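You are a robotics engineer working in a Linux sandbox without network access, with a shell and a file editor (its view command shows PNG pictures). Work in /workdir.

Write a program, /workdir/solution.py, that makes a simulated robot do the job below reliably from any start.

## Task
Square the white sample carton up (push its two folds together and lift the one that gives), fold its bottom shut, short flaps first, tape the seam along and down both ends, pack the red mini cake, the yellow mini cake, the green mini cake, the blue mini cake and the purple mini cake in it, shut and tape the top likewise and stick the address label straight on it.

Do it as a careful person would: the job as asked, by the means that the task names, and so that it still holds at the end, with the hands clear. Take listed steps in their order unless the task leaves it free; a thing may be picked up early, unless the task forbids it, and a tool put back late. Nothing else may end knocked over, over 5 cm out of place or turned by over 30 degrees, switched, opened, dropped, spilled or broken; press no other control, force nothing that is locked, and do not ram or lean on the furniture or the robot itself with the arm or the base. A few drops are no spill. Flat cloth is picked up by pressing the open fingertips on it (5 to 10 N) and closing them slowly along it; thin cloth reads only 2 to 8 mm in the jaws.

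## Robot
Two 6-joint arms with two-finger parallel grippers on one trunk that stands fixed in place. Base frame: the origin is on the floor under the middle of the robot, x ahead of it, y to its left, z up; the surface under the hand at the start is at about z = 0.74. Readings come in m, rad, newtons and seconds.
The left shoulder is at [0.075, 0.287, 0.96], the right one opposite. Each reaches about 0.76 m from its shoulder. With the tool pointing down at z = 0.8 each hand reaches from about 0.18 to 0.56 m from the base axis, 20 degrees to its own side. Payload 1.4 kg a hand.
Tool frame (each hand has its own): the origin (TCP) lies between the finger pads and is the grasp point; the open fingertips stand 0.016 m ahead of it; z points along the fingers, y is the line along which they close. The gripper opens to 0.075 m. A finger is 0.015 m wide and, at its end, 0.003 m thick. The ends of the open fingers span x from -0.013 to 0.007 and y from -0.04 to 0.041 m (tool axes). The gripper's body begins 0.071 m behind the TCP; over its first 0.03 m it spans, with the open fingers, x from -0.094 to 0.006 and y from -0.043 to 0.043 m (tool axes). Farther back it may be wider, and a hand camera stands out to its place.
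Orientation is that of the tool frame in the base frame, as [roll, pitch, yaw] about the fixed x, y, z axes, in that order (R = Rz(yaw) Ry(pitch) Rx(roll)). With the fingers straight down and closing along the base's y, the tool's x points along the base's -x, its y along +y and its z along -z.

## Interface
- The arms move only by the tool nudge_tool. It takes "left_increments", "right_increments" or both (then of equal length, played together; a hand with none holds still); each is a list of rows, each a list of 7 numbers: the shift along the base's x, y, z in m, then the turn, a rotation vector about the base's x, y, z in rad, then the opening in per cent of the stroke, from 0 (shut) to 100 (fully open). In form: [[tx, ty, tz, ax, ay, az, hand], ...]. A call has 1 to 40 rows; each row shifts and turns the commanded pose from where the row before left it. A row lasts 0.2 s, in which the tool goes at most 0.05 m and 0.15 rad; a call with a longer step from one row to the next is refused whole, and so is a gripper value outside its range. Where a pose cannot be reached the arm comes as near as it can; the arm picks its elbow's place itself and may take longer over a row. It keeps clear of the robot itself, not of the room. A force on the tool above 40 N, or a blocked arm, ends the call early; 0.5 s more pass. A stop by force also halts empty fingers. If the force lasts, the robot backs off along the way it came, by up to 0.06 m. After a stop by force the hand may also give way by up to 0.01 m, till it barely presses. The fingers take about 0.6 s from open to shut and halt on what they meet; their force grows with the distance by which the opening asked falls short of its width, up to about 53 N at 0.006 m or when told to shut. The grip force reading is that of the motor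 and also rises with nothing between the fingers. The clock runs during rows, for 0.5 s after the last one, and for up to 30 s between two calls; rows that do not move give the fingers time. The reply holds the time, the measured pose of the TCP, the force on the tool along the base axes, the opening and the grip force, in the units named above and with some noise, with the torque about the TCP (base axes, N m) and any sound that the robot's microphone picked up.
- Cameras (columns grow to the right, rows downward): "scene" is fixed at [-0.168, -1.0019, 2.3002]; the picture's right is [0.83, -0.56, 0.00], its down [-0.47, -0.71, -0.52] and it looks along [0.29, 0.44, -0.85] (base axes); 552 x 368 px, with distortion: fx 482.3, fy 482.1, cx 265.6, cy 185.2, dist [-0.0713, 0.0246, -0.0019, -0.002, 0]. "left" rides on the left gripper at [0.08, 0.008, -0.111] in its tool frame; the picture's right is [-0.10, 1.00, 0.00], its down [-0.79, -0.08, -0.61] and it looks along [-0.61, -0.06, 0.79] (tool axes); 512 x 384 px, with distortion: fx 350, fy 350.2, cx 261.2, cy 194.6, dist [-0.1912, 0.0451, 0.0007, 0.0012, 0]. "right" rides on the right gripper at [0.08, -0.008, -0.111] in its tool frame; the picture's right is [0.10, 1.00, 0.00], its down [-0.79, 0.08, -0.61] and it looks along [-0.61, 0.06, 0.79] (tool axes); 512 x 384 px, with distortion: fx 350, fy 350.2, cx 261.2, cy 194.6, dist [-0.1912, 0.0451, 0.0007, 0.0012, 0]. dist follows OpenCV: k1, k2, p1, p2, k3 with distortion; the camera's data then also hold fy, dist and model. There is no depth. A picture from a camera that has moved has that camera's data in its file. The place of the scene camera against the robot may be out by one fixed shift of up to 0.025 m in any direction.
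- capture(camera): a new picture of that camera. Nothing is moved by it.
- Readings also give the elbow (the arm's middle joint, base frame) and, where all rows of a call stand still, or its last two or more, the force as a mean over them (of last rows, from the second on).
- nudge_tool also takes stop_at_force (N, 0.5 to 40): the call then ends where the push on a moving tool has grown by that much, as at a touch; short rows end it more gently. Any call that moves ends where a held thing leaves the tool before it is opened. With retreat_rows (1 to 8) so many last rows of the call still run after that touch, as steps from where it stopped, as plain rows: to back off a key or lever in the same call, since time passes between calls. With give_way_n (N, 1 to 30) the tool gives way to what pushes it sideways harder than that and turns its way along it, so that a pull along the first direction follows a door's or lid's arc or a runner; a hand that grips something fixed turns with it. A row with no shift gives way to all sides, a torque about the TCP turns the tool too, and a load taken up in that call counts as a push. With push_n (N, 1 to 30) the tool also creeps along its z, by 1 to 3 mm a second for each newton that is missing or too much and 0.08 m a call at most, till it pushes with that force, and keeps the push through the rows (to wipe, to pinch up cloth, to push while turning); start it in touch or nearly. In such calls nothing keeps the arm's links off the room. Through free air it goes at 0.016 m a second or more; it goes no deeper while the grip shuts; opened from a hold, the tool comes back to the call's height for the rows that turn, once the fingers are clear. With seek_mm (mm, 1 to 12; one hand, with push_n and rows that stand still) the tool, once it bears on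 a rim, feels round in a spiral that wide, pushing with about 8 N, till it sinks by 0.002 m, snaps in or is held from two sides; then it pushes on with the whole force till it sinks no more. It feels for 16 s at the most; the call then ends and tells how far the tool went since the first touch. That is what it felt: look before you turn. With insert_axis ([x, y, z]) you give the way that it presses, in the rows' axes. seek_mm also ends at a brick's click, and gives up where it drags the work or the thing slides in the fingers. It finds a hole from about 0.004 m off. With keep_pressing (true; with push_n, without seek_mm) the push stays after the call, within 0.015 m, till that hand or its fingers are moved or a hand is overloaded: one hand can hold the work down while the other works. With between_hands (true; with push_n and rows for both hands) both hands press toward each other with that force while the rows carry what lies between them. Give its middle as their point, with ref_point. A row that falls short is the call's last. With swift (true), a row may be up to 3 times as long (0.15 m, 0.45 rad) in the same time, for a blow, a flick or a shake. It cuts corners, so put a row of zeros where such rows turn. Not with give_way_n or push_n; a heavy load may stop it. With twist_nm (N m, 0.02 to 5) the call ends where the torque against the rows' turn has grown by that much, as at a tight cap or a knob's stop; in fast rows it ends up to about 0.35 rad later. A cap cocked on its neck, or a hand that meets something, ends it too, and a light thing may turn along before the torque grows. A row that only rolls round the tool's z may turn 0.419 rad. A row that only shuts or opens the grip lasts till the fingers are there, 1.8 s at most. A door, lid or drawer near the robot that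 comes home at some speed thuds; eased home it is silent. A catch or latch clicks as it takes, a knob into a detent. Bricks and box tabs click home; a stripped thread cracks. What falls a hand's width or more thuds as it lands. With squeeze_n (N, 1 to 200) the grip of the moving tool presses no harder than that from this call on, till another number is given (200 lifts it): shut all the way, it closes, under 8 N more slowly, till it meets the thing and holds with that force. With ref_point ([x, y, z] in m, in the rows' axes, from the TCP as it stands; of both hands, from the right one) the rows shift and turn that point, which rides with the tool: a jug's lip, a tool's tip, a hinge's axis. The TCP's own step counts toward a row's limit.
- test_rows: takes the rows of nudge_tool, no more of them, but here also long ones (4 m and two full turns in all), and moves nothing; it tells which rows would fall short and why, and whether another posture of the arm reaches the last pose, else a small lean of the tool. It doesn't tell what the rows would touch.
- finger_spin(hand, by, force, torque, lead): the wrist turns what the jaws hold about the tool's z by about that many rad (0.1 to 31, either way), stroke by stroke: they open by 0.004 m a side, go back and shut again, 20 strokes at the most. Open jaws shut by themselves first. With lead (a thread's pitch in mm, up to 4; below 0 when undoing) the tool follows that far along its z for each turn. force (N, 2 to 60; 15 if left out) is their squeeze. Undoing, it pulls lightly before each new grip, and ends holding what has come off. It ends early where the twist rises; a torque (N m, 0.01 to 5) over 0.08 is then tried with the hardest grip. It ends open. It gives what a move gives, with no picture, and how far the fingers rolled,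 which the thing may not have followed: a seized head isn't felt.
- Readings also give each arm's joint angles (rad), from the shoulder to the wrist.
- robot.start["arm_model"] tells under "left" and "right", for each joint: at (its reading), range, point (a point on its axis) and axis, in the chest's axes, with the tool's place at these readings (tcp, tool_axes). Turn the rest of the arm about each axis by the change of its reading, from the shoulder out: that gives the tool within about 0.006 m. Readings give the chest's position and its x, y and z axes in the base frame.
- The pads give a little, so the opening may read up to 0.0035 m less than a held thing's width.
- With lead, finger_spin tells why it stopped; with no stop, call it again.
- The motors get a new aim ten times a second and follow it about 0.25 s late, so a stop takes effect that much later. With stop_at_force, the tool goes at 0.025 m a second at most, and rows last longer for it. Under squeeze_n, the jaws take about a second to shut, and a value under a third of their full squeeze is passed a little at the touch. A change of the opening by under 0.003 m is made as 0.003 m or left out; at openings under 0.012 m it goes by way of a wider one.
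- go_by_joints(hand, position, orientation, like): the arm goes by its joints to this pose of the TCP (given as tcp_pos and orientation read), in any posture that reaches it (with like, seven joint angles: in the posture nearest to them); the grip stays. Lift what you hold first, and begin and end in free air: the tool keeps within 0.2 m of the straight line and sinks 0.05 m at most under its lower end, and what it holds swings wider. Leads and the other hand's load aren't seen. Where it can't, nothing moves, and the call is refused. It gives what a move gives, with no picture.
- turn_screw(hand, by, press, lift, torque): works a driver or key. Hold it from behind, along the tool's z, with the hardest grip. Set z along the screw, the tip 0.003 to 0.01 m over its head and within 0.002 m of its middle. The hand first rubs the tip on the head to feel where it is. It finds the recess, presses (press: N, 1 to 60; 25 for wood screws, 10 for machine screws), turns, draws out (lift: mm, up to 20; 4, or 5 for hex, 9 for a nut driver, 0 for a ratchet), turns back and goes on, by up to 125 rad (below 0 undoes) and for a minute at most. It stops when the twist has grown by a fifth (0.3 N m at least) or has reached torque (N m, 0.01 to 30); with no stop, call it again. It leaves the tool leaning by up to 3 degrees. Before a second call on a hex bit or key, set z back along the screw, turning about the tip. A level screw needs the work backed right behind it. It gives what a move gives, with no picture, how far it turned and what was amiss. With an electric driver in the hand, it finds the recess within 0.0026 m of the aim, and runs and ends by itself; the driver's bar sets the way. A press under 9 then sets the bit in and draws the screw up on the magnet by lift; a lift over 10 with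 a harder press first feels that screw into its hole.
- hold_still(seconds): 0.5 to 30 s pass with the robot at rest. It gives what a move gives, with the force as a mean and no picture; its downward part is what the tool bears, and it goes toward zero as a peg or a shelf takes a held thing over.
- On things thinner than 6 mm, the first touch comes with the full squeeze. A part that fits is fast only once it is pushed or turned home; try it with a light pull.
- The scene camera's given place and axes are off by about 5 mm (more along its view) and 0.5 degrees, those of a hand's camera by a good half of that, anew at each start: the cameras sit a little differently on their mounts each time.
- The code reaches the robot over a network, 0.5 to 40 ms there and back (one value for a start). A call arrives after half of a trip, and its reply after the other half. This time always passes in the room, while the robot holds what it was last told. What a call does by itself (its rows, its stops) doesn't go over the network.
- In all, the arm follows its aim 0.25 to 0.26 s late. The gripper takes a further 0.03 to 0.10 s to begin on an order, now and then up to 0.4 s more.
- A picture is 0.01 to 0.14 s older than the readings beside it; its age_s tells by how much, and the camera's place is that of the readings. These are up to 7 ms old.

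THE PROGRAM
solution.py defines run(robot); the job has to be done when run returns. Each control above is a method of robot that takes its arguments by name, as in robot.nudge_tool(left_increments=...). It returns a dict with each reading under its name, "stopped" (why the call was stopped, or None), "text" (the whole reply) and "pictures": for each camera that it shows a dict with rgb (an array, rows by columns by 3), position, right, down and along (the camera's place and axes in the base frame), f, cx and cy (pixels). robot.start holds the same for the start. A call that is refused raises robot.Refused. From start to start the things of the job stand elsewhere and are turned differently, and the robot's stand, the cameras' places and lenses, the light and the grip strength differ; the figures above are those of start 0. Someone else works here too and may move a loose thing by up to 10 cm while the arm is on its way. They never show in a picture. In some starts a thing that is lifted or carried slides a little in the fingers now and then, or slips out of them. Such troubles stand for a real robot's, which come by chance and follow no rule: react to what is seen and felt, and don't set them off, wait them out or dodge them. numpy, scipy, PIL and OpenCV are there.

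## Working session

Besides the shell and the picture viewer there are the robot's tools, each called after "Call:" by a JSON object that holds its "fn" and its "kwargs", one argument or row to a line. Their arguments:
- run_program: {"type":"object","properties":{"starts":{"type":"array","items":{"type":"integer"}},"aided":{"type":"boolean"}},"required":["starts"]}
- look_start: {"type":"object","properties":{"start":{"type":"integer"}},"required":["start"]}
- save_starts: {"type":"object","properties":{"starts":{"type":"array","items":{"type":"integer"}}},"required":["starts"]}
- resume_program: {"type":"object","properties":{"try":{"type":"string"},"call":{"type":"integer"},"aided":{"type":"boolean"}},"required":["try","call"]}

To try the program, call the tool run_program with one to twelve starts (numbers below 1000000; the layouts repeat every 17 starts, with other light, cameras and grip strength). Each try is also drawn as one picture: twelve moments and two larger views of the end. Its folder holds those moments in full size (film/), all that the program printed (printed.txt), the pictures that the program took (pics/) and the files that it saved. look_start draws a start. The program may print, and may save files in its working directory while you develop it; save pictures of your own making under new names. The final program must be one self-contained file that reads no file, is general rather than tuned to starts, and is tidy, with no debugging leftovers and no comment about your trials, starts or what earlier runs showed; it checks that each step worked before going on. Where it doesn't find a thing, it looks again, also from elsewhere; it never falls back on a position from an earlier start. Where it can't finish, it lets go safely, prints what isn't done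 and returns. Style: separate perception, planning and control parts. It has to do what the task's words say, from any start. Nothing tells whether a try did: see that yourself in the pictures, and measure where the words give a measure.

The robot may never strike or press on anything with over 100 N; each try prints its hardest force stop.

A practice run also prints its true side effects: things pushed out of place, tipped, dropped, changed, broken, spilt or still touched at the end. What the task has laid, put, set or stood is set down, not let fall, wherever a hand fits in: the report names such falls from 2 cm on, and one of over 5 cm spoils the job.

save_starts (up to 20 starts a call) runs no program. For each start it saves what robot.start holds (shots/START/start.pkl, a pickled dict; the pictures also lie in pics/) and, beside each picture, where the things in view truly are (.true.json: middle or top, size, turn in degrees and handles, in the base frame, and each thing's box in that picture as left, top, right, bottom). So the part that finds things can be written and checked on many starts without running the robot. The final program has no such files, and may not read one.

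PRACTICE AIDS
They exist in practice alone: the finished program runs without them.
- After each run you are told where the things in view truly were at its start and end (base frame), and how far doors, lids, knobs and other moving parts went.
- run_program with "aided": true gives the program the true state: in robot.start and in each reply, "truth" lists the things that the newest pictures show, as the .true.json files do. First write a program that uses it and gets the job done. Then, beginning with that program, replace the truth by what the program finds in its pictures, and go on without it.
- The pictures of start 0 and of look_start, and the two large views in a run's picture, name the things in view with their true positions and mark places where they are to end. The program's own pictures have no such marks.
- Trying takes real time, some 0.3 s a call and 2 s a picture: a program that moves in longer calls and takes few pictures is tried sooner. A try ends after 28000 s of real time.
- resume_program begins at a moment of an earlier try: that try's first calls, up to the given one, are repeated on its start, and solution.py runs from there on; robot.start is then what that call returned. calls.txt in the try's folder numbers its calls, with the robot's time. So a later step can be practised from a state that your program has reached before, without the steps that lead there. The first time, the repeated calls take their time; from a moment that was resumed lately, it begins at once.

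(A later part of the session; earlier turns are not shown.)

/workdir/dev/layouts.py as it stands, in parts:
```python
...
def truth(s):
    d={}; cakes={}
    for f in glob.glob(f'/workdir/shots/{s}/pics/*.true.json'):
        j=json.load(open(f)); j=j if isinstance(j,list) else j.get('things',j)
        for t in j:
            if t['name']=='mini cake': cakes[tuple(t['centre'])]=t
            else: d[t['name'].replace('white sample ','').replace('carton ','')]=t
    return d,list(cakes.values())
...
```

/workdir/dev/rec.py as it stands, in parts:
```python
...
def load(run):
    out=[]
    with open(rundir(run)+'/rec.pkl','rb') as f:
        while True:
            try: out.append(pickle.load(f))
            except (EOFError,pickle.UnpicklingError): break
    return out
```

```bash
cd /workdir/dev/old/exp; for f in exp21 exp22 exp25; do echo "#### $f"; cat $f.py; done; grep -n "def hold_pose" -A12 exp17.py; grep -n "def fold(" -A14 exp17.py; cd /workdir/dev; python layouts.py
```

```text
#### exp21
from exp20 import *
H=grasp(25*DEG); RP=inv(H)[:3,3]; R_=.012
X,Z=LENGTH/2+CARD/2,HEIGHT/2+CARD/2
def profile(c,t):
    """t: length from the right top edge (negative on the wall); the corner takes .02"""
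    if t<0: n,p=EX,vec(X,0,Z+t)
    elif t<.02: a=t/.02*PI/2; n,p=vec(np.cos(a),0,np.sin(a)),vec(X,0,Z)
    elif t<.02+2*X: n,p=EZ,vec(X-(t-.02),0,Z)
    elif t<.04+2*X: a=(t-.02-2*X)/.02*PI/2; n,p=vec(-np.sin(a),0,np.cos(a)),vec(-X,0,Z)
    else: n,p=-EX,vec(-X,0,Z-(t-.04-2*X))
    return c.at(*p),c.T[:3,:3]@n
def gun_step(c,t,e,F,out=0,pull=0):
    p,n=profile(c,t); s=cross(n,c.T[:3,1])*-1
    return Step(upright(p+n*(R_+out),-unit(c.T[:3,0]*vec(1,1,0)),e*DEG)@H,-F*n+pull*s,RP)
def run(robot):
    r,arms,_=mover(robot,'36_3','gun'); c=arms.things['carton']
    def see(tag,look=True):
        if look: arms.look('scene')
        W=arms.where('right')@inv(H); g=r.now.get('red tape gun',{})
        log(tag,cstate(r),'roller',tf(inv(c.T),W[:3,3]),'err',tf(W,(-.1415,.0505,0))-g.get('centre',np.nan),'push',arms.pushing('right',RP).round(1),[k for k in r.now if 'tape' in k and 'gun' not in k])
    arms.go('left',Step(arms.aimed('left'),-18*EZ))
    arms.held['right']=np.c_[tf(inv(H),[(0,0,0),(-.04,.015,0),(-.1045,.059,0),(-.28,.032,0)]),(.03,.035,.06,.02)]
    arms.travel('right',gun_step(c,-.055,135,0,.04).T,speed=.15,turn=.5); see('near')
    keep('near',arms)
    arms.go('right',gun_step(c,-.055,135,0,.003),speed=.05); arms.settle({'right':gun_step(c,-.055,135,0,.003).T}); see('at',0)
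    arms.go('right',gun_step(c,-.055,135,6),speed=.05,rest=4); see('press')
    arms.look('right')
    for t,e in ((-.03,135),(-.005,135),(.02,120),(.05,100),(.09,90)):
        arms.go('right',gun_step(c,t-.01,e,6),gun_step(c,t,e,6),speed=.04); see((t,e))
    arms.look('right'); arms.look('left')
    keep('laid',arms)
#### exp22
from exp21 import *
def run(robot):
    r,arms,_=mover(robot,'37_3','near'); c=arms.things['carton']; R=c.T[:3,:3]; s=-unit(R[:,0]*vec(1,1,0))
    bias=np.zeros(3)
    def roller(): return tf(inv(c.T),tf(arms.where('right'),RP))
    def see(tag,look=True):
        heard=arms.reading.get('heard')
        if look: arms.look('scene')
        k=upended(true_carton(r))
        log(tag,r.n,'box',tf(inv(c.T),k.T[:3,3]),'%.0f'%(azimuth(k.T[:3,0])/DEG),k.T[:3,2].round(2),[round(k.flaps[1,1,j]/DEG) for j in (1,-1)],'roller',tf(inv(k.T),tf(arms.where('right'),RP)),'push',(R.T@arms.pushing('right',RP)).round(1),'bias',bias,heard)
    def G(x,z,e,fx=0,fz=0): return Step(upright(c.at(*(vec(x,0,z)+bias)),s,e*DEG)@H,R@vec(fx,0,fz),RP)
    def to(x,z,e,fx=0,fz=0,free=(1,1,1),look=True,speed=.05):
        arms.go('right',G(x,z,e,fx,fz),speed=speed)
        bias[:]+=.6*(vec(x,0,z)-roller())*free; see((round(x,3),round(z,3),e,fx,fz),look)
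    W=X+R_; T=Z+R_
    to(W+.004,Z-.055,135,look=0); to(W,Z-.055,135,-5,0,(0,1,1),0)
    to(W,Z-.03,135,-5,3,(0,1,0),0); to(W,Z-.005,130,-5,3,(0,1,0),0)
    to(W,T+.004,120,-3,3,(0,1,0),0); to(W-.004,T+.012,110,0,3,(0,1,0))
    to(X-.008,T+.006,100,-3,0,(0,1,0),0); to(X-.015,T,90,-3,-7,(0,1,0))
    to(X-.045,T,90,-3,-8,(1,1,0),0); to(X-.08,T,90,-3,-8,(1,1,0)); arms.look('left')
    keep('begun',arms,bias=bias)
    A=arms.aimed('left'); arms.go('left',A,shifted(A,.03*EZ),shifted(A,.06*EZ+.12*EY)); see('left off'); arms.look('left')
    arms.go('left',shifted(A,-.03*EZ+.33*EY+.1*EX))
    for x in (.01,-.03,-.07,-.105): to(x,T,80,-3,-14,(1,1,0),x<-.1)
    keep('along',arms,bias=bias)
    to(-X,T,60,-3,-12,(1,1,0),0); to(-W-.003,T-.002,45,-2,-3,(0,1,0),0); to(-W-.003,Z-.01,35,0,-3,(0,1,0)); arms.look('left')
    to(-W,Z-.03,35,1,-3,(0,1,0),0); to(-W,Z-.055,35,1,-3,(0,1,0)); arms.look('left')
    keep('down',arms,bias=bias)
#### exp25
from exp21 import *
def run(robot):
    r,arms,_=mover(robot,'40_3','cut'); views=[]; arms.look('scene'); c=arms.things['carton']=upended(true_carton(r))
    G=pose((.43,-.60,.769),rz(28*DEG))@pose((.1415,-.0505,0)); T=G@H
    arms.travel('right',shifted(T,.08*EZ),speed=.15,turn=.5); arms.go('right',Step(T,-2*EZ,RP/2),speed=.04)
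    arms.model['right'].load=(0.0,vec(0,0,0)); arms.held['right']=np.zeros((0,4)); arms.grip('right',.05); arms.go('right',shifted(T,.08*EZ)); arms.look('scene'); log('gun',r.now.get('red tape gun'))
    arms.things['gun']=[upright_block((.43,-.6),(.155,.063),.06,28*DEG)]
    keep('gundown',arms)
    t=r.truth['address label']; L=pose(t['centre'],rz((t['yaw']+90)*DEG))
    C=np.array([pose((-.057+.001,0,0),frame(rz(a*DEG)@vec(np.cos(p*DEG),0,-np.sin(p*DEG)),y=f*EZ)) for p in (20,) for a in (0,) for f in (1,-1)])
    m=arms.merits('left',L@C,.03,('feeder',)); log(m); g=C[m.argmax()]; P=L@g
    def see(tag,cam='scene'):
        views.append(arms.look(cam)); t=r.now.get('address label',{}); W=arms.where('left')@inv(g)
        log(tag,r.n,'true',t.get('centre'),t.get('yaw'),t.get('tilt'),t.get('foot_top_z'),t.get('size'),'pred',W[:3,3],azimuth(W[:3,0])/DEG-90,'w',arms.width('left'),arms.pushing('left').round(1))
    arms.travel('left',shifted(P,-.04*L[:3,0]),.035); see('near','left')
    arms.go('left',P,speed=.04); arms.settle({'left':P}); see('at','left')
    arms.grip('left',0,5); see('shut','left')
    arms.go('left',shifted(P,.015*EZ-.005*L[:3,0]),speed=.02); see('up','left')
    arms.go('left',shifted(P,.05*EZ-.03*L[:3,0]),speed=.03); see('up2','left')
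    arms.go('left',shifted(P,.14*EZ-.06*L[:3,0]),speed=.06); see('up3','left'); see('up3')
    keep('label',arms,g=g)
    def wield(x,z,pitch): return c.T@pose((x,0,Z+z),ry(pitch*DEG))@pose((.057,0,0))@g
    arms.travel('left',wield(-.07,.07,0),speed=.12,turn=.4); see('over','left')
    T,m=aim_camera(arms,'right',c.at(.12,-.16,.17),c.at(-.02,0,.07)); arms.travel('right',T,0); see('side','right')
    for z,p in ((.04,15),(.025,15),(.012,12)):
        arms.go('left',wield(-.07,z,p),speed=.03); see((z,p),'right')
    see('laid','left'); keep('laid',arms,g=g)
    arms.grip('left',.012); see('open','right'); arms.go('left',wield(-.11,.015,12),speed=.03); see('away','right'); see('away','left')
    keep('free',arms,g=g)
    pickle.dump(views,open('views.pkl','wb'))
2:def hold_pose(arms,c,x,z,hand='left',opening=STROKE,pitches=range(0,50,5)):
3-    """open fingers astride the seam"""
4-    up=c.T[:3,2]; u=c.T[:3,0]; v=c.T[:3,1]
5-    A=np.array([expm(u*b*DEG)@frame(-up*np.cos(p*DEG)+u*np.sin(p*DEG),y=f*v) for p in pitches for f in (1,-1) for b in (0,)])
6-    P=poses_at([c.at(x,0,HEIGHT/2+CARD+k) for k in z],A)
7-    m=arms.merits(hand,P,opening,('carton',)).min(0); log('hold',m.reshape(-1,2).T)
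8-    k=np.argmax(np.minimum(m,.3)+.001*np.arange(len(m)))
9-    return P[:,k]
10-def run(robot):
11-    r,arms,_=mover(robot,'32_3','short'); arms.look('scene')
12-    c=arms.things['carton']=upended(true_carton(r)); log(cstate(r))
13-    def show(tag,look=False):
14-        if look: arms.look('scene')
```

View /workdir/start0/pics/000_scene.png

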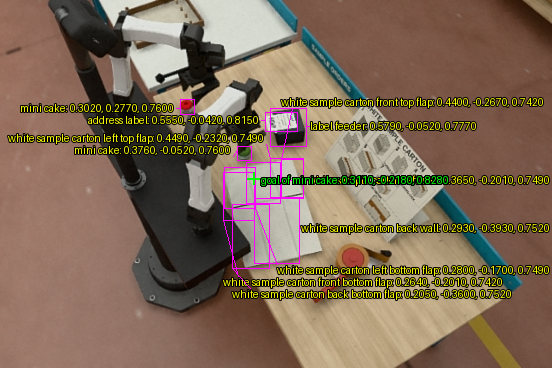

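View /workdir/tmp/m.png

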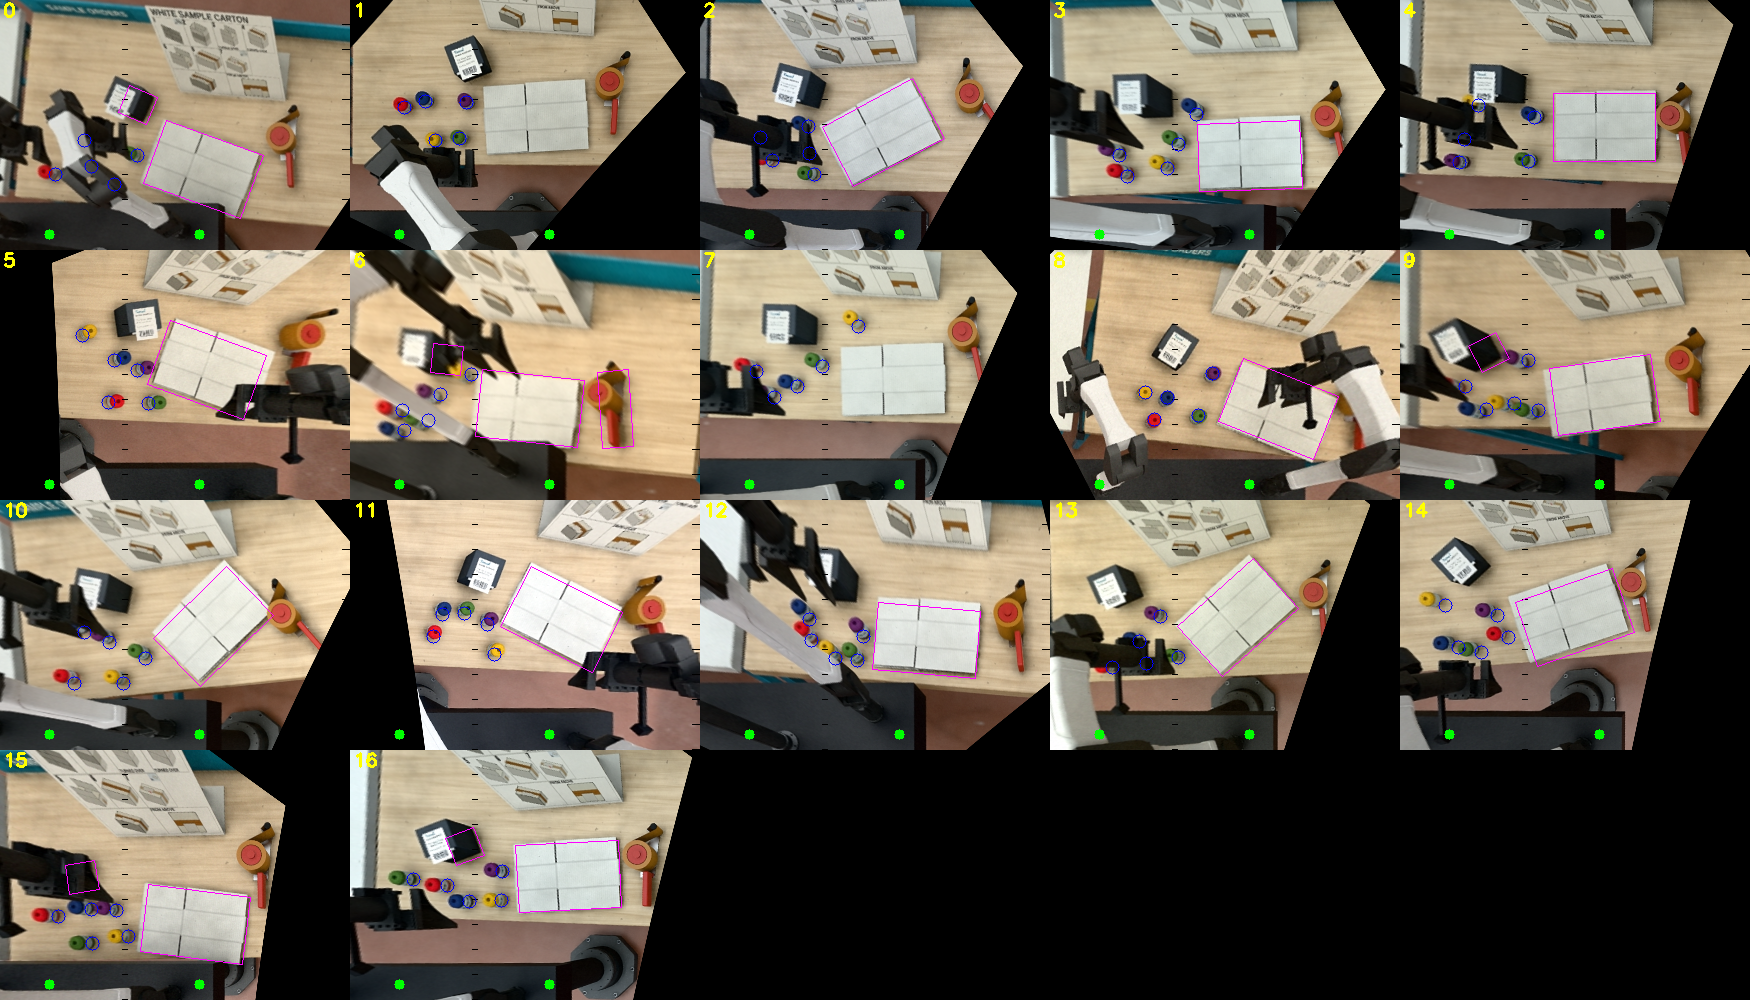

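```bash
cd /workdir/dev; python - <<'E'
from layouts import *
for s in range(17):
    d,ck=truth(s)
    c=d['carton']; g=d.get('red tape gun'); l=d.get('address label')
    print(s,'C',c['centre'][:2],c['yaw'],'G',g and (g['centre'][:2],g['yaw']),'L',l and (l['centre'][:2],l['yaw']),[tuple(round(x,2) for x in k['centre'][:2]) for k in ck])
d,ck=truth(3)
for k,v in d.items(): print(k,{a:b for a,b in v.items() if a not in('name','box')})
print(ck[0])
E
```

```text
0 C [0.352, -0.234] -110.0 G None L ([0.555, -0.042], -113.0) [(0.3, 0.28), (0.26, 0.04), (0.38, -0.05), (0.44, 0.16), (0.33, 0.13)]Traceback (most recent call last):
  File "<stdin>", line 4, in <module>
KeyError: 'carton'
```

```bash
cd /workdir/dev; python - <<'E'
from layouts import *
for s in range(17):
    d,ck=truth(s)
    c=d.get('carton'); g=d.get('red tape gun'); l=d.get('address label')
    print(s,'C',c and (c['centre'][:2],c['yaw']),'G',g and (g['centre'][:2],g['yaw']),'L',l and (l['centre'][:2],l['yaw']),[tuple(round(x,2) for x in k['centre'][:2]) for k in ck])
a=load('6_3'); d={}
for x in a: d.update({t['name']:t for t in x[3].get('truth',[])})
for k,v in d.items(): print(k,{a:b for a,b in v.items() if a not in('name','box')})
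E
```

```text
0 C ([0.352, -0.234], -110.0) G None L ([0.555, -0.042], -113.0) [(0.3, 0.28), (0.26, 0.04), (0.38, -0.05), (0.44, 0.16), (0.33, 0.13)]
1 C None G None L ([0.712, 0.004], -69.0) [(0.57, 0.28), (0.44, 0.16), (0.45, 0.06), (0.59, 0.2), (0.59, 0.03)]
2 C ([0.429, -0.158], -62.0) G None L ([0.599, 0.064], -105.0) [(0.36, 0.21), (0.45, 0.26), (0.3, 0.04), (0.49, 0.07), (0.39, 0.06)]
3 C ([0.372, -0.214], -88.0) G None L ([0.537, 0.071], -88.0) [(0.29, 0.19), (0.33, 0.03), (0.42, -0.02), (0.54, -0.09), (0.38, 0.22)]
4 C ([0.49, -0.233], -90.0) G None L ([0.611, 0.07], -92.0) [(0.44, 0.24), (0.58, 0.19), (0.35, -0.01), (0.53, -0.04), (0.35, 0.26)]
5 C ([0.549, -0.247], -110.0) G None L ([0.673, -0.009], -82.0) [(0.39, 0.07), (0.66, 0.17), (0.39, -0.09), (0.56, 0.04), (0.52, -0.05)]
6 C ([0.376, -0.136], -96.0) G ([0.363, -0.562], 4.0) L ([0.537, 0.115], -96.0) [(0.36, 0.29), (0.5, 0.01), (0.32, 0.19), (0.28, 0.28), (0.42, 0.14)]
7 C None G None L ([0.631, 0.083], -91.0) [(0.51, 0.27), (0.69, -0.14), (0.53, 0.01), (0.45, 0.11), (0.41, 0.2)]
8 C ([0.396, -0.335], -112.0) G None L ([0.577, 0.021], -122.0) [(0.32, 0.08), (0.43, 0.12), (0.34, -0.1), (0.41, 0.03), (0.51, -0.15)]
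9 C ([0.408, -0.235], -82.0) G None L ([0.567, 0.132], -62.0) [(0.46, 0.24), (0.39, 0.04), (0.36, -0.05), (0.36, 0.15), (0.56, -0.01)]
10 C ([0.434, -0.293], -46.0) G None L ([0.558, 0.041], -101.0) [(0.27, 0.2), (0.26, 0.01), (0.36, -0.08), (0.47, 0.16), (0.43, 0.06)]
11 C ([0.56, -0.272], -117.0) G None L ([0.657, 0.004], -111.0) [(0.45, 0.17), (0.38, -0.08), (0.54, 0.04), (0.54, 0.13), (0.5, -0.05)]
12 C ([0.446, -0.323], -95.0) G None L ([0.603, -0.071], -95.0) [(0.44, 0.05), (0.36, -0.04), (0.36, -0.13), (0.52, 0.06), (0.45, -0.15)]
13 C ([0.473, -0.188], -48.0) G None L ([0.604, 0.176], -66.0) [(0.33, 0.25), (0.35, 0.11), (0.37, -0.02), (0.43, 0.14), (0.53, 0.06)]
14 C ([0.502, -0.12], -71.0) G None L ([0.689, 0.163], -47.0) [(0.45, 0.07), (0.58, 0.32), (0.39, 0.17), (0.41, 0.27), (0.54, 0.11)]
15 C ([0.312, -0.197], -97.0) G None L ([0.463, 0.167], -81.0) [(0.33, 0.27), (0.25, -0.01), (0.23, 0.13), (0.36, 0.13), (0.36, 0.03)]
16 C ([0.49, -0.29], -87.0) G None L ([0.589, 0.03], -69.0) [(0.46, 0.11), (0.4, -0.11), (0.48, 0.24), (0.39, 0.02), (0.51, -0.11)]
white sample carton {'centre': [0.372, -0.214, 0.742], 'size': [0.24, 0.101, 0.004], 'yaw': -88.0, 'tilt': 0, 'foot_top_z': [0.74, 0.744]}
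mini cake {'centre': [0.376, 0.221, 0.76], 'size': [0.055, 0.055, 0.04], 'yaw': -108.0, 'tilt': 0, 'foot_top_z': [0.74, 0.78]}
white sample carton inside {'top': [0.327, -0.216, 0.828], 'size': [0.228, 0.158], 'yaw': -88.0}
address label {'centre': [0.537, 0.071, 0.815], 'size': [0.076, 0.114, 0.0], 'yaw': -88.0, 'tilt': 0, 'foot_top_z': [0.814, 0.816]}
white sample carton left bottom flap {'centre': [0.28, -0.183, 0.749], 'handles': [[0.247, -0.212, 0.75]], 'moves': 'turns', 'axis': [0.04, -1.0, 0.03], 'pivot': [0.323, -0.181, 0.749], 'now': 0.0, 'shut_open': [90.0, 0.0]}
white sample carton left wall {'centre': [0.37, -0.179, 0.749], 'moves': 'turns', 'axis': [-1.0, -0.04, 0.0], 'pivot': [0.374, -0.264, 0.75], 'now': 2.0, 'shut_open': [90.0, 0.0]}
white sample carton front bottom flap {'centre': [0.278, -0.218, 0.742], 'handles': [[0.242, -0.18, 0.742]], 'moves': 'turns', 'axis': [-0.04, 1.0, 0.0], 'pivot': [0.321, -0.216, 0.742], 'now': -0.0, 'shut_open': [90.0, 0.0]}
white sample carton left top flap {'centre': [0.46, -0.175, 0.749], 'handles': [[0.495, -0.174, 0.749]], 'moves': 'turns', 'axis': [-0.04, 1.0, -0.03], 'pivot': [0.417, -0.177, 0.749], 'now': 0.0, 'shut_open': [90.0, 0.0]}
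white sample carton front top flap {'centre': [0.465, -0.21, 0.742], 'handles': [[0.5, -0.209, 0.742]], 'moves': 'turns', 'axis': [0.04, -1.0, 0.0], 'pivot': [0.422, -0.212, 0.742], 'now': -0.0, 'shut_open': [90.0, 0.0]}
white sample carton back bottom flap {'centre': [0.284, -0.387, 0.752], 'handles': [[0.251, -0.428, 0.752]], 'moves': 'turns', 'axis': [0.04, -1.0, 0.0], 'pivot': [0.328, -0.386, 0.752], 'now': 0.0, 'shut_open': [90.0, 0.0]}
white sample carton back wall {'centre': [0.378, -0.384, 0.752], 'moves': 'turns', 'axis': [-1.0, -0.04, 0.0], 'pivot': [0.383, -0.504, 0.75], 'now': 178.0, 'shut_open': [90.0, 0.0]}
white sample carton right bottom flap {'centre': [0.29, -0.422, 0.745], 'handles': [[0.254, -0.396, 0.744]], 'moves': 'turns', 'axis': [-0.04, 1.0, -0.03], 'pivot': [0.333, -0.421, 0.745], 'now': 0.0, 'shut_open': [90.0, 0.0]}
white sample carton right wall {'centre': [0.38, -0.419, 0.745], 'moves': 'turns', 'axis': [-1.0, -0.04, 0.0], 'pivot': [0.376, -0.334, 0.743], 'now': 2.0, 'shut_open': [90.0, 0.0]}
white sample carton right top flap {'centre': [0.469, -0.415, 0.745], 'handles': [[0.504, -0.414, 0.745]], 'moves': 'turns', 'axis': [0.04, -1.0, 0.03], 'pivot': [0.426, -0.417, 0.745], 'now': 0.0, 'shut_open': [90.0, 0.0]}
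white sample carton back top flap {'centre': [0.472, -0.38, 0.752], 'handles': [[0.507, -0.379, 0.752]], 'moves': 'turns', 'axis': [-0.04, 1.0, 0.0], 'pivot': [0.429, -0.382, 0.752], 'now': 0.0, 'shut_open': [90.0, 0.0]}
red tape gun {'centre': [0.459, -0.624, 0.769], 'size': [0.307, 0.125, 0.058], 'yaw': 12.0, 'tilt': 0, 'foot_top_z': [0.74, 0.798], 'handles': [[0.372, -0.661, 0.769]]}
label feeder {'centre': [0.563, 0.072, 0.777], 'size': [0.12, 0.118, 0.075], 'yaw': -88.0, 'tilt': 0, 'foot_top_z': [0.74, 0.815]}
```

```bash
cd /workdir/dev/old/exp; grep -l "\.168" *.py; grep -n "\.168" -B12 -A14 $(grep -l "\.168" exp*.py | tail -1) | cut -c1-230; cat /workdir/runs/020_start3/log.txt | cut -c1-170 | head -30
```

```text
[141] kw=86.9 ltf=1.3 lw=93.1 rbf=0.2 rw=93.1 [0.374, -0.223, 0.742] yaw -90.0 tilt 0
ck square 141
{'name': 'red tape gun', 'centre': [0.459, -0.624, 0.769], 'size': [0.307, 0.125, 0.058], 'yaw': 12.0, 'tilt': 0, 'foot_top_z': [0.74, 0.798], 'handles': [[0.372, -0.661,
ck held 151
near [152] ktf=0.5 kw=86.9 fbf=0.5 ltf=1.3 lw=93.1 rbf=0.2 [0.374, -0.223, 0.742] yaw -90.0 tilt 0 roller [ 0.363 -0.39   0.826] err [-0.    -0.003 -0.   ] push [-0.5 -0.
touch [154] ktf=0.5 kw=86.9 fbf=0.5 ltf=1.3 lw=93.1 rbf=0.2 rw=93.1 [0.374, -0.223, 0.742] yaw -90.0 tilt 0 roller [ 0.358 -0.36   0.825] err [ 0.001 -0.003 -0.   ] push 
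press [156] ktf=0.5 kw=86.9 fbf=0.5 ltf=1.3 lw=93.1 rbf=0.2 rw=93.1 [0.371, -0.214, 0.742] yaw -92.0 tilt 0 roller [ 0.35  -0.346  0.833] err [ 0.001 -0.001 -0.   ] push 
0.38 [157] ktf=0.5 kw=86.5 fbf=0.5 ltf=1.3 lw=93.5 rbf=0.2 rw=93.5 [0.372, -0.214, 0.742] yaw -91.0 tilt 0 roller [ 0.364 -0.345  0.835] err [-0.    -0.001 -0.   ] push [
0.4 [158] ktf=0.5 kw=86.8 fbf=0.5 ltf=1.3 lw=93.2 rbf=0.2 rw=93.2 [0.377, -0.212, 0.742] yaw -89.0 tilt 0 roller [ 0.386 -0.344  0.836] err [-0.    -0.001 -0.   ] push [ 
0.42 [159] ktf=0.5 kw=87.1 fbf=0.5 ltf=1.3 lw=92.9 rbf=0.2 rw=92.9 [0.383, -0.211, 0.742] yaw -86.0 tilt 0 roller [ 0.407 -0.342  0.837] err [ 0.    -0.001 -0.001] push [
0.45 [160] ktf=0.5 kw=87.9 fbf=0.5 ltf=1.3 lw=92.1 rbf=0.2 rw=92.1 [0.394, -0.209, 0.742] yaw -81.0 tilt 0 roller [ 0.436 -0.337  0.841] err [-0.    -0.001  0.   ] push [
ck laid 161
off [162] ktf=0.5 kw=92.7 fbf=0.5 ltf=1.3 lw=87.3 rbf=0.2 rw=87.3 [0.395, -0.209, 0.742] yaw -81.0 tilt 0 roller [ 0.471 -0.38   0.832] err [-0.    -0.003 -0.   ] push [ 
```

```bash
cd /workdir/dev/old/exp; grep -n "168\|arc(" exp*.py | cut -c1-200 | head; for r in 12 13 14 15 16 17; do echo run $r; head -c 1500 /workdir/runs/0${r}_start3/log.txt 2>/dev/null | cut -c1-170 | tail -8; done
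```

```text
exp5.py:14:    def arc(th,F,tilt=15):
exp5.py:16:    arc(112,8,25)
exp5.py:20:        for th in np.arange(116,top+1,4): arc(th,6)
exp5.py:21:        arc(top,6); arms.rest(hold); show('held')
exp5.py:22:        for th in np.arange(top-4,101,-4): arc(th,2)
exp5.py:23:        arc(104,6)
exp5.py:25:    for th in (100,95,90,85,80,75,70,65,60): arc(th,0,25)
run 12
(15, 14) [68] kw=166.2 lw=13.8 rbf=0.2 rw=13.8 None yaw None tilt None [-115.6    0.8    5.2] [281.4   2.6  41.6] [33, -26] [  0.1 -12.3  -1. ] [-0.9 13.2  1.1]
(15, 10) [69] kw=165.9 lw=14.1 rbf=0.2 rw=14.1 None yaw None tilt None [-116.8    0.7    5.1] [281.8   2.2  42.9] [33, -26] [ 0.1 -8.8 -1.5] [-0.7  9.4  1. ]
(15, 7) [70] kw=165.9 lw=14.1 rbf=0.2 rw=14.1 None yaw None tilt None [-117.6   -0.2    4.8] [282.4   0.4  43.3] [33, -25] [ 0.2 -6.2 -1.7] [-0.3  6.7  1.2]
(15, 5) [71] kw=169.1 lw=10.9 rbf=0.2 rw=10.9 None yaw None tilt None [-119.1    0.1    3.8] [283.3   0.4  43.9] [32, -25] [ 0.1 -4.6 -2. ] [-0.2  4.9  1.2]
(20, 7) [72] kw=169.1 lw=10.9 rbf=0.2 rw=10.9 None yaw None tilt None [-118.1   -0.2    4.6] [281.1  -0.5  57.5] [32, -25] [ 0.3 -6.4 -1.9] [-0.2  7.2  0.5]
(30, 6) [73] kw=169.1 lw=10.9 rbf=0.2 rw=10.9 None yaw None tilt None [-118.6    0.2    4.8] [275.5   1.7  80.4] [33, -24] [ 0.2 -5.6 -2.3] [-0.2  7.   1.1]
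(30, 4) [74] kw=169.5 lw=10.5 rbf=0.2 rw=10.5 None yaw None tilt None [-119.5    0.6    4.6] [276.2   1.2  82.6] [32, -23] [ 0.2 -4.  -2.6] [-0.   5.4  0.7]
(30, 3) [75] kw=170.4 lw=9.6 rbf=0.2 rw=9.6 None yaw None tilt None [-120.2   -0.
run 13
start [88] ktf=0.5 kw=67.8 fbf=0.5 ltf=2.1 lw=112.2 rbf=0.2 rw=112.2 [0.374, -0.226, 0.744] yaw -90.0 tilt 1 [-141.6    0.8    3.5] [ 59.2   3.8 161.3] [-0.  -3.9 -3.6] [
0.08 [89] ktf=0.5 kw=74.1 fbf=0.5 ltf=1.4 lw=105.9 rbf=0.2 rw=105.9 [0.374, -0.226, 0.742] yaw -90.0 tilt 0 [-136.5    0.2    4.4] [ 76.   -1.7 166.1] [-0.1 -2.1 -2.2] [ 
0.1 [90] ktf=0.5 kw=84.7 fbf=0.5 ltf=1.4 lw=95.3 rbf=0.2 rw=95.3 [0.374, -0.222, 0.742] yaw -90.0 tilt 0 [-136.3    0.3    4.1] [100.1   0.5 174.9] [-0.1 -2.  -2.1] [-0.3
0.12 [91] ktf=0.5 kw=90.9 fbf=0.5 ltf=1.4 lw=89.1 rbf=0.2 rw=89.1 [0.374, -0.222, 0.742] yaw -90.0 tilt 0 [-136.3    0.3    4.1] [118.7   0.5 175.7] [-0.1 -2.  -2.1] [-0.
0.14 [92] ktf=0.5 kw=126.5 fbf=0.5 ltf=1.4 lw=53.5 rbf=0.2 rw=53.5 [0.374, -0.222, 0.742] yaw -90.0 tilt 0 [-136.3    0.3    4.1] [137.8   0.4 175.3] [-0.1 -2.  -2.1] [-0
0.16 [93] ktf=0.5 kw=137.7 fbf=0.5 ltf=1.4 lw=42.3 rbf=0.2 rw=42.3 [0.374, -0.222, 0.742] yaw -90.0 tilt 0 [-136.3    0.3    4.1] [157.    1.2 175.4] [-0.1 -2.  -2.1] [-0
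0.2 [94] ktf=0.5 kw=137.7 fbf=0.5 ltf=1.4 lw=42.3 rbf=0.2 rw=42.3 [0.374, -0.222, 0.742] yaw -90.0 tilt 0 [-136.3    0.3    4.1] [197.5   1.2 174.6] [-0.1 -2.  -2.1] [-0.
run 14
(112, 8) [89] ktf=0.5 kw=67.6 fbf=0.5 lw=112.4 rbf=0.2 rw=112.4 [0.374, -0.226, 0.744] yaw -90.0 tilt 1 [-141.8    0.8    2.9] [ 60.    2.5 160. ] [-0.2  1.2 -7.4]
(np.int64(116), 6) [92] ktf=0.5 kw=61.5 fbf=0.5 lw=118.5 rbf=0.2 rw=118.5 [0.374, -0.226, 0.742] yaw -90.0 tilt 0 [-349.5    2.2  146.8] [ 41.4  -0.5 151.8] [ 0.1 -1.2 -2
(np.int64(120), 6) [93] ktf=0.5 kw=57.8 fbf=0.5 lw=122.2 rbf=0.2 rw=122.2 [0.374, -0.226, 0.742] yaw -90.0 tilt 0 [-348.9    1.9  146.7] [ 32.   -0.  146.4] [ 0. -1. -3.]
(np.int64(124), 6) [94] ktf=0.5 kw=54.8 fbf=0.5 lw=125.2 rbf=0.2 rw=125.2 [0.374, -0.226, 0.742] yaw -90.0 tilt 0 [-348.9    1.9  146.7] [ 23.8  -0.1 141.6] [ 0.  -0.3 -4
(np.int64(128), 6) [95] ktf=0.5 kw=51.3 fbf=0.5 lw=128.7 rbf=0.2 rw=128.7 [0.374, -0.226, 0.742] yaw -90.0 tilt 0 [-348.9    1.9  146.7] [ 15.7   0.3 135.8] [-0.1  0.2 -4
(128, 6) [96] ktf=0.5 kw=51.3 fbf=0.5 lw=128.7 rbf=0.2 rw=128.7 [0.374, -0.226, 0.742] yaw -90.0 tilt 0 [-348.9    1.9  146.7] [ 15.7   0.3 135.8] [-0.1  0.2 -4.7]
held [97] ktf=0.5 kw=51.3 fbf=0.5 lw=128.7 rbf=0.2 rw=128.7 [0.374, -0.226, 0.742] yaw -90.0 tilt 0 [-348.9    1.9  146.7] [ 15.7   0.3 135.8] [-0.1  0.2 -4.7]
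(np.int64(124), 2) [98] ktf=0.5 kw=53.9 fbf=0.5 lw=126.1 rbf=0.2 rw=126.1 [0.374, -0.226, 0.742] yaw -90.0 tilt 0 [-348.9    1.9  146.7] [ 23.8  -0.5 140.6] [
run 15
{'name': 'red tape gun', 'centre': [0.459, -0.624, 0.769], 'size': [0.307, 0.125, 0.058], 'yaw': 12.0, 'tilt': 0, 'foot_top_z': [0.74, 0.798], 'handles': [[0.372, -0.661,
no view [ 0.441 -0.781  0.989] -0.36009031117743984
[-0.093 -0.018  0.   ]
ck looked 63
run 16
shut 59 pred [ 0.459 -0.625  0.77 ] true [0.46, -0.625, 0.769] 12.0 0 [[0.372, -0.66, 0.769]] predh [ 0.371 -0.662  0.77 ] w 0.0217 [ 0.   0.3 -0. ] [-0.4  1.1  1.2] [0.0
0.02 60 pred [ 0.457 -0.624  0.774] true [0.457, -0.624, 0.771] 11.0 1 [[0.369, -0.659, 0.773]] predh [ 0.369 -0.661  0.775] w 0.0217 [-1.6  0.2  2.1] [ 4.6 -7.  -7.2] [-
0.05 61 pred [ 0.446 -0.615  0.786] true [0.445, -0.615, 0.782] 11.0 5 [[0.357, -0.65, 0.788]] predh [ 0.358 -0.652  0.791] w 0.0217 [-1.2 -0.5  4.8] [ 0.   1.6 -6.2] [-0
0.08 62 pred [ 0.446 -0.616  0.816] true [0.445, -0.616, 0.812] 11.0 5 [[0.357, -0.651, 0.819]] predh [ 0.359 -0.653  0.822] w 0.0217 [-1.2 -0.4  5. ] [ 1.7 -1.5 -6.7] [-
0.08 63 pred [ 0.449 -0.622  0.814] true [0.449, -0.622, 0.813] 11.0 4 [[0.361, -0.657, 0.818]] predh [ 0.362 -0.659  0.82 ] w 0.0217 [0.6 0.1 2.6] [ 0.   1.4 -2.1] [-0.0
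seen 65 pred [ 0.449 -0.622  0.814] true [0.449, -0.622, 0.813] 11.0 4 [[0.361, -0.657, 0.818]] predh [ 0.362 -0.659  0.82 ] w 0.0217 [0.6 0.1 2.6] [ 0.   1.4 -2.1] [-0.0
ck held 65
up 66 pred [ 0.455 -0.623  0.893] true [0.455, -0.623, 0.892] 11.0 2 [[0.367, -0.659, 0.894]] predh [ 0.368 -0.66   0.896] w 0.0217 [-1.   0.   2.5] [ 0.9  0.1 -5.7] [-0.
run 17
-0.395 85 roller [ 0.398 -0.398  0.763] lean 70 err [-0.004  0.001 -0.003] push [-1.3  0.9 -3.7] [0.37, -0.179, 0.749] []
-0.375 86 roller [ 0.397 -0.377  0.763] lean 70 err [-0.003  0.001 -0.003] push [-1.4  0.8 -3.6] [0.37, -0.179, 0.749] []
-0.355 87 roller [ 0.398 -0.358  0.763] lean 70 err [-0.004  0.    -0.003] push [-2.3  1.2 -2.5] [0.37, -0.179, 0.749] []
ck laid 89
('lift', 0) 90 roller [ 0.4   -0.358  0.764] lean 69 err [-0.003 -0.002 -0.001] push [-1.2  0.9  1.8] [0.37, -0.179, 0.749] []
('lift', 0.02) 91 roller [ 0.397 -0.357  0.781] lean 70 err [-0.003 -0.001 -0.001] push [-2.2  1.3  3.4] [0.37, -0.179, 0.749] []
('lift', 0.04) 92 roller [ 0.397 -0.358  0.8  ] lean 70 err [-0.003 -0.002 -0.001] push [-2.4  1.4  3.8] [0.37, -0.179, 0.749] []
('lift',
```

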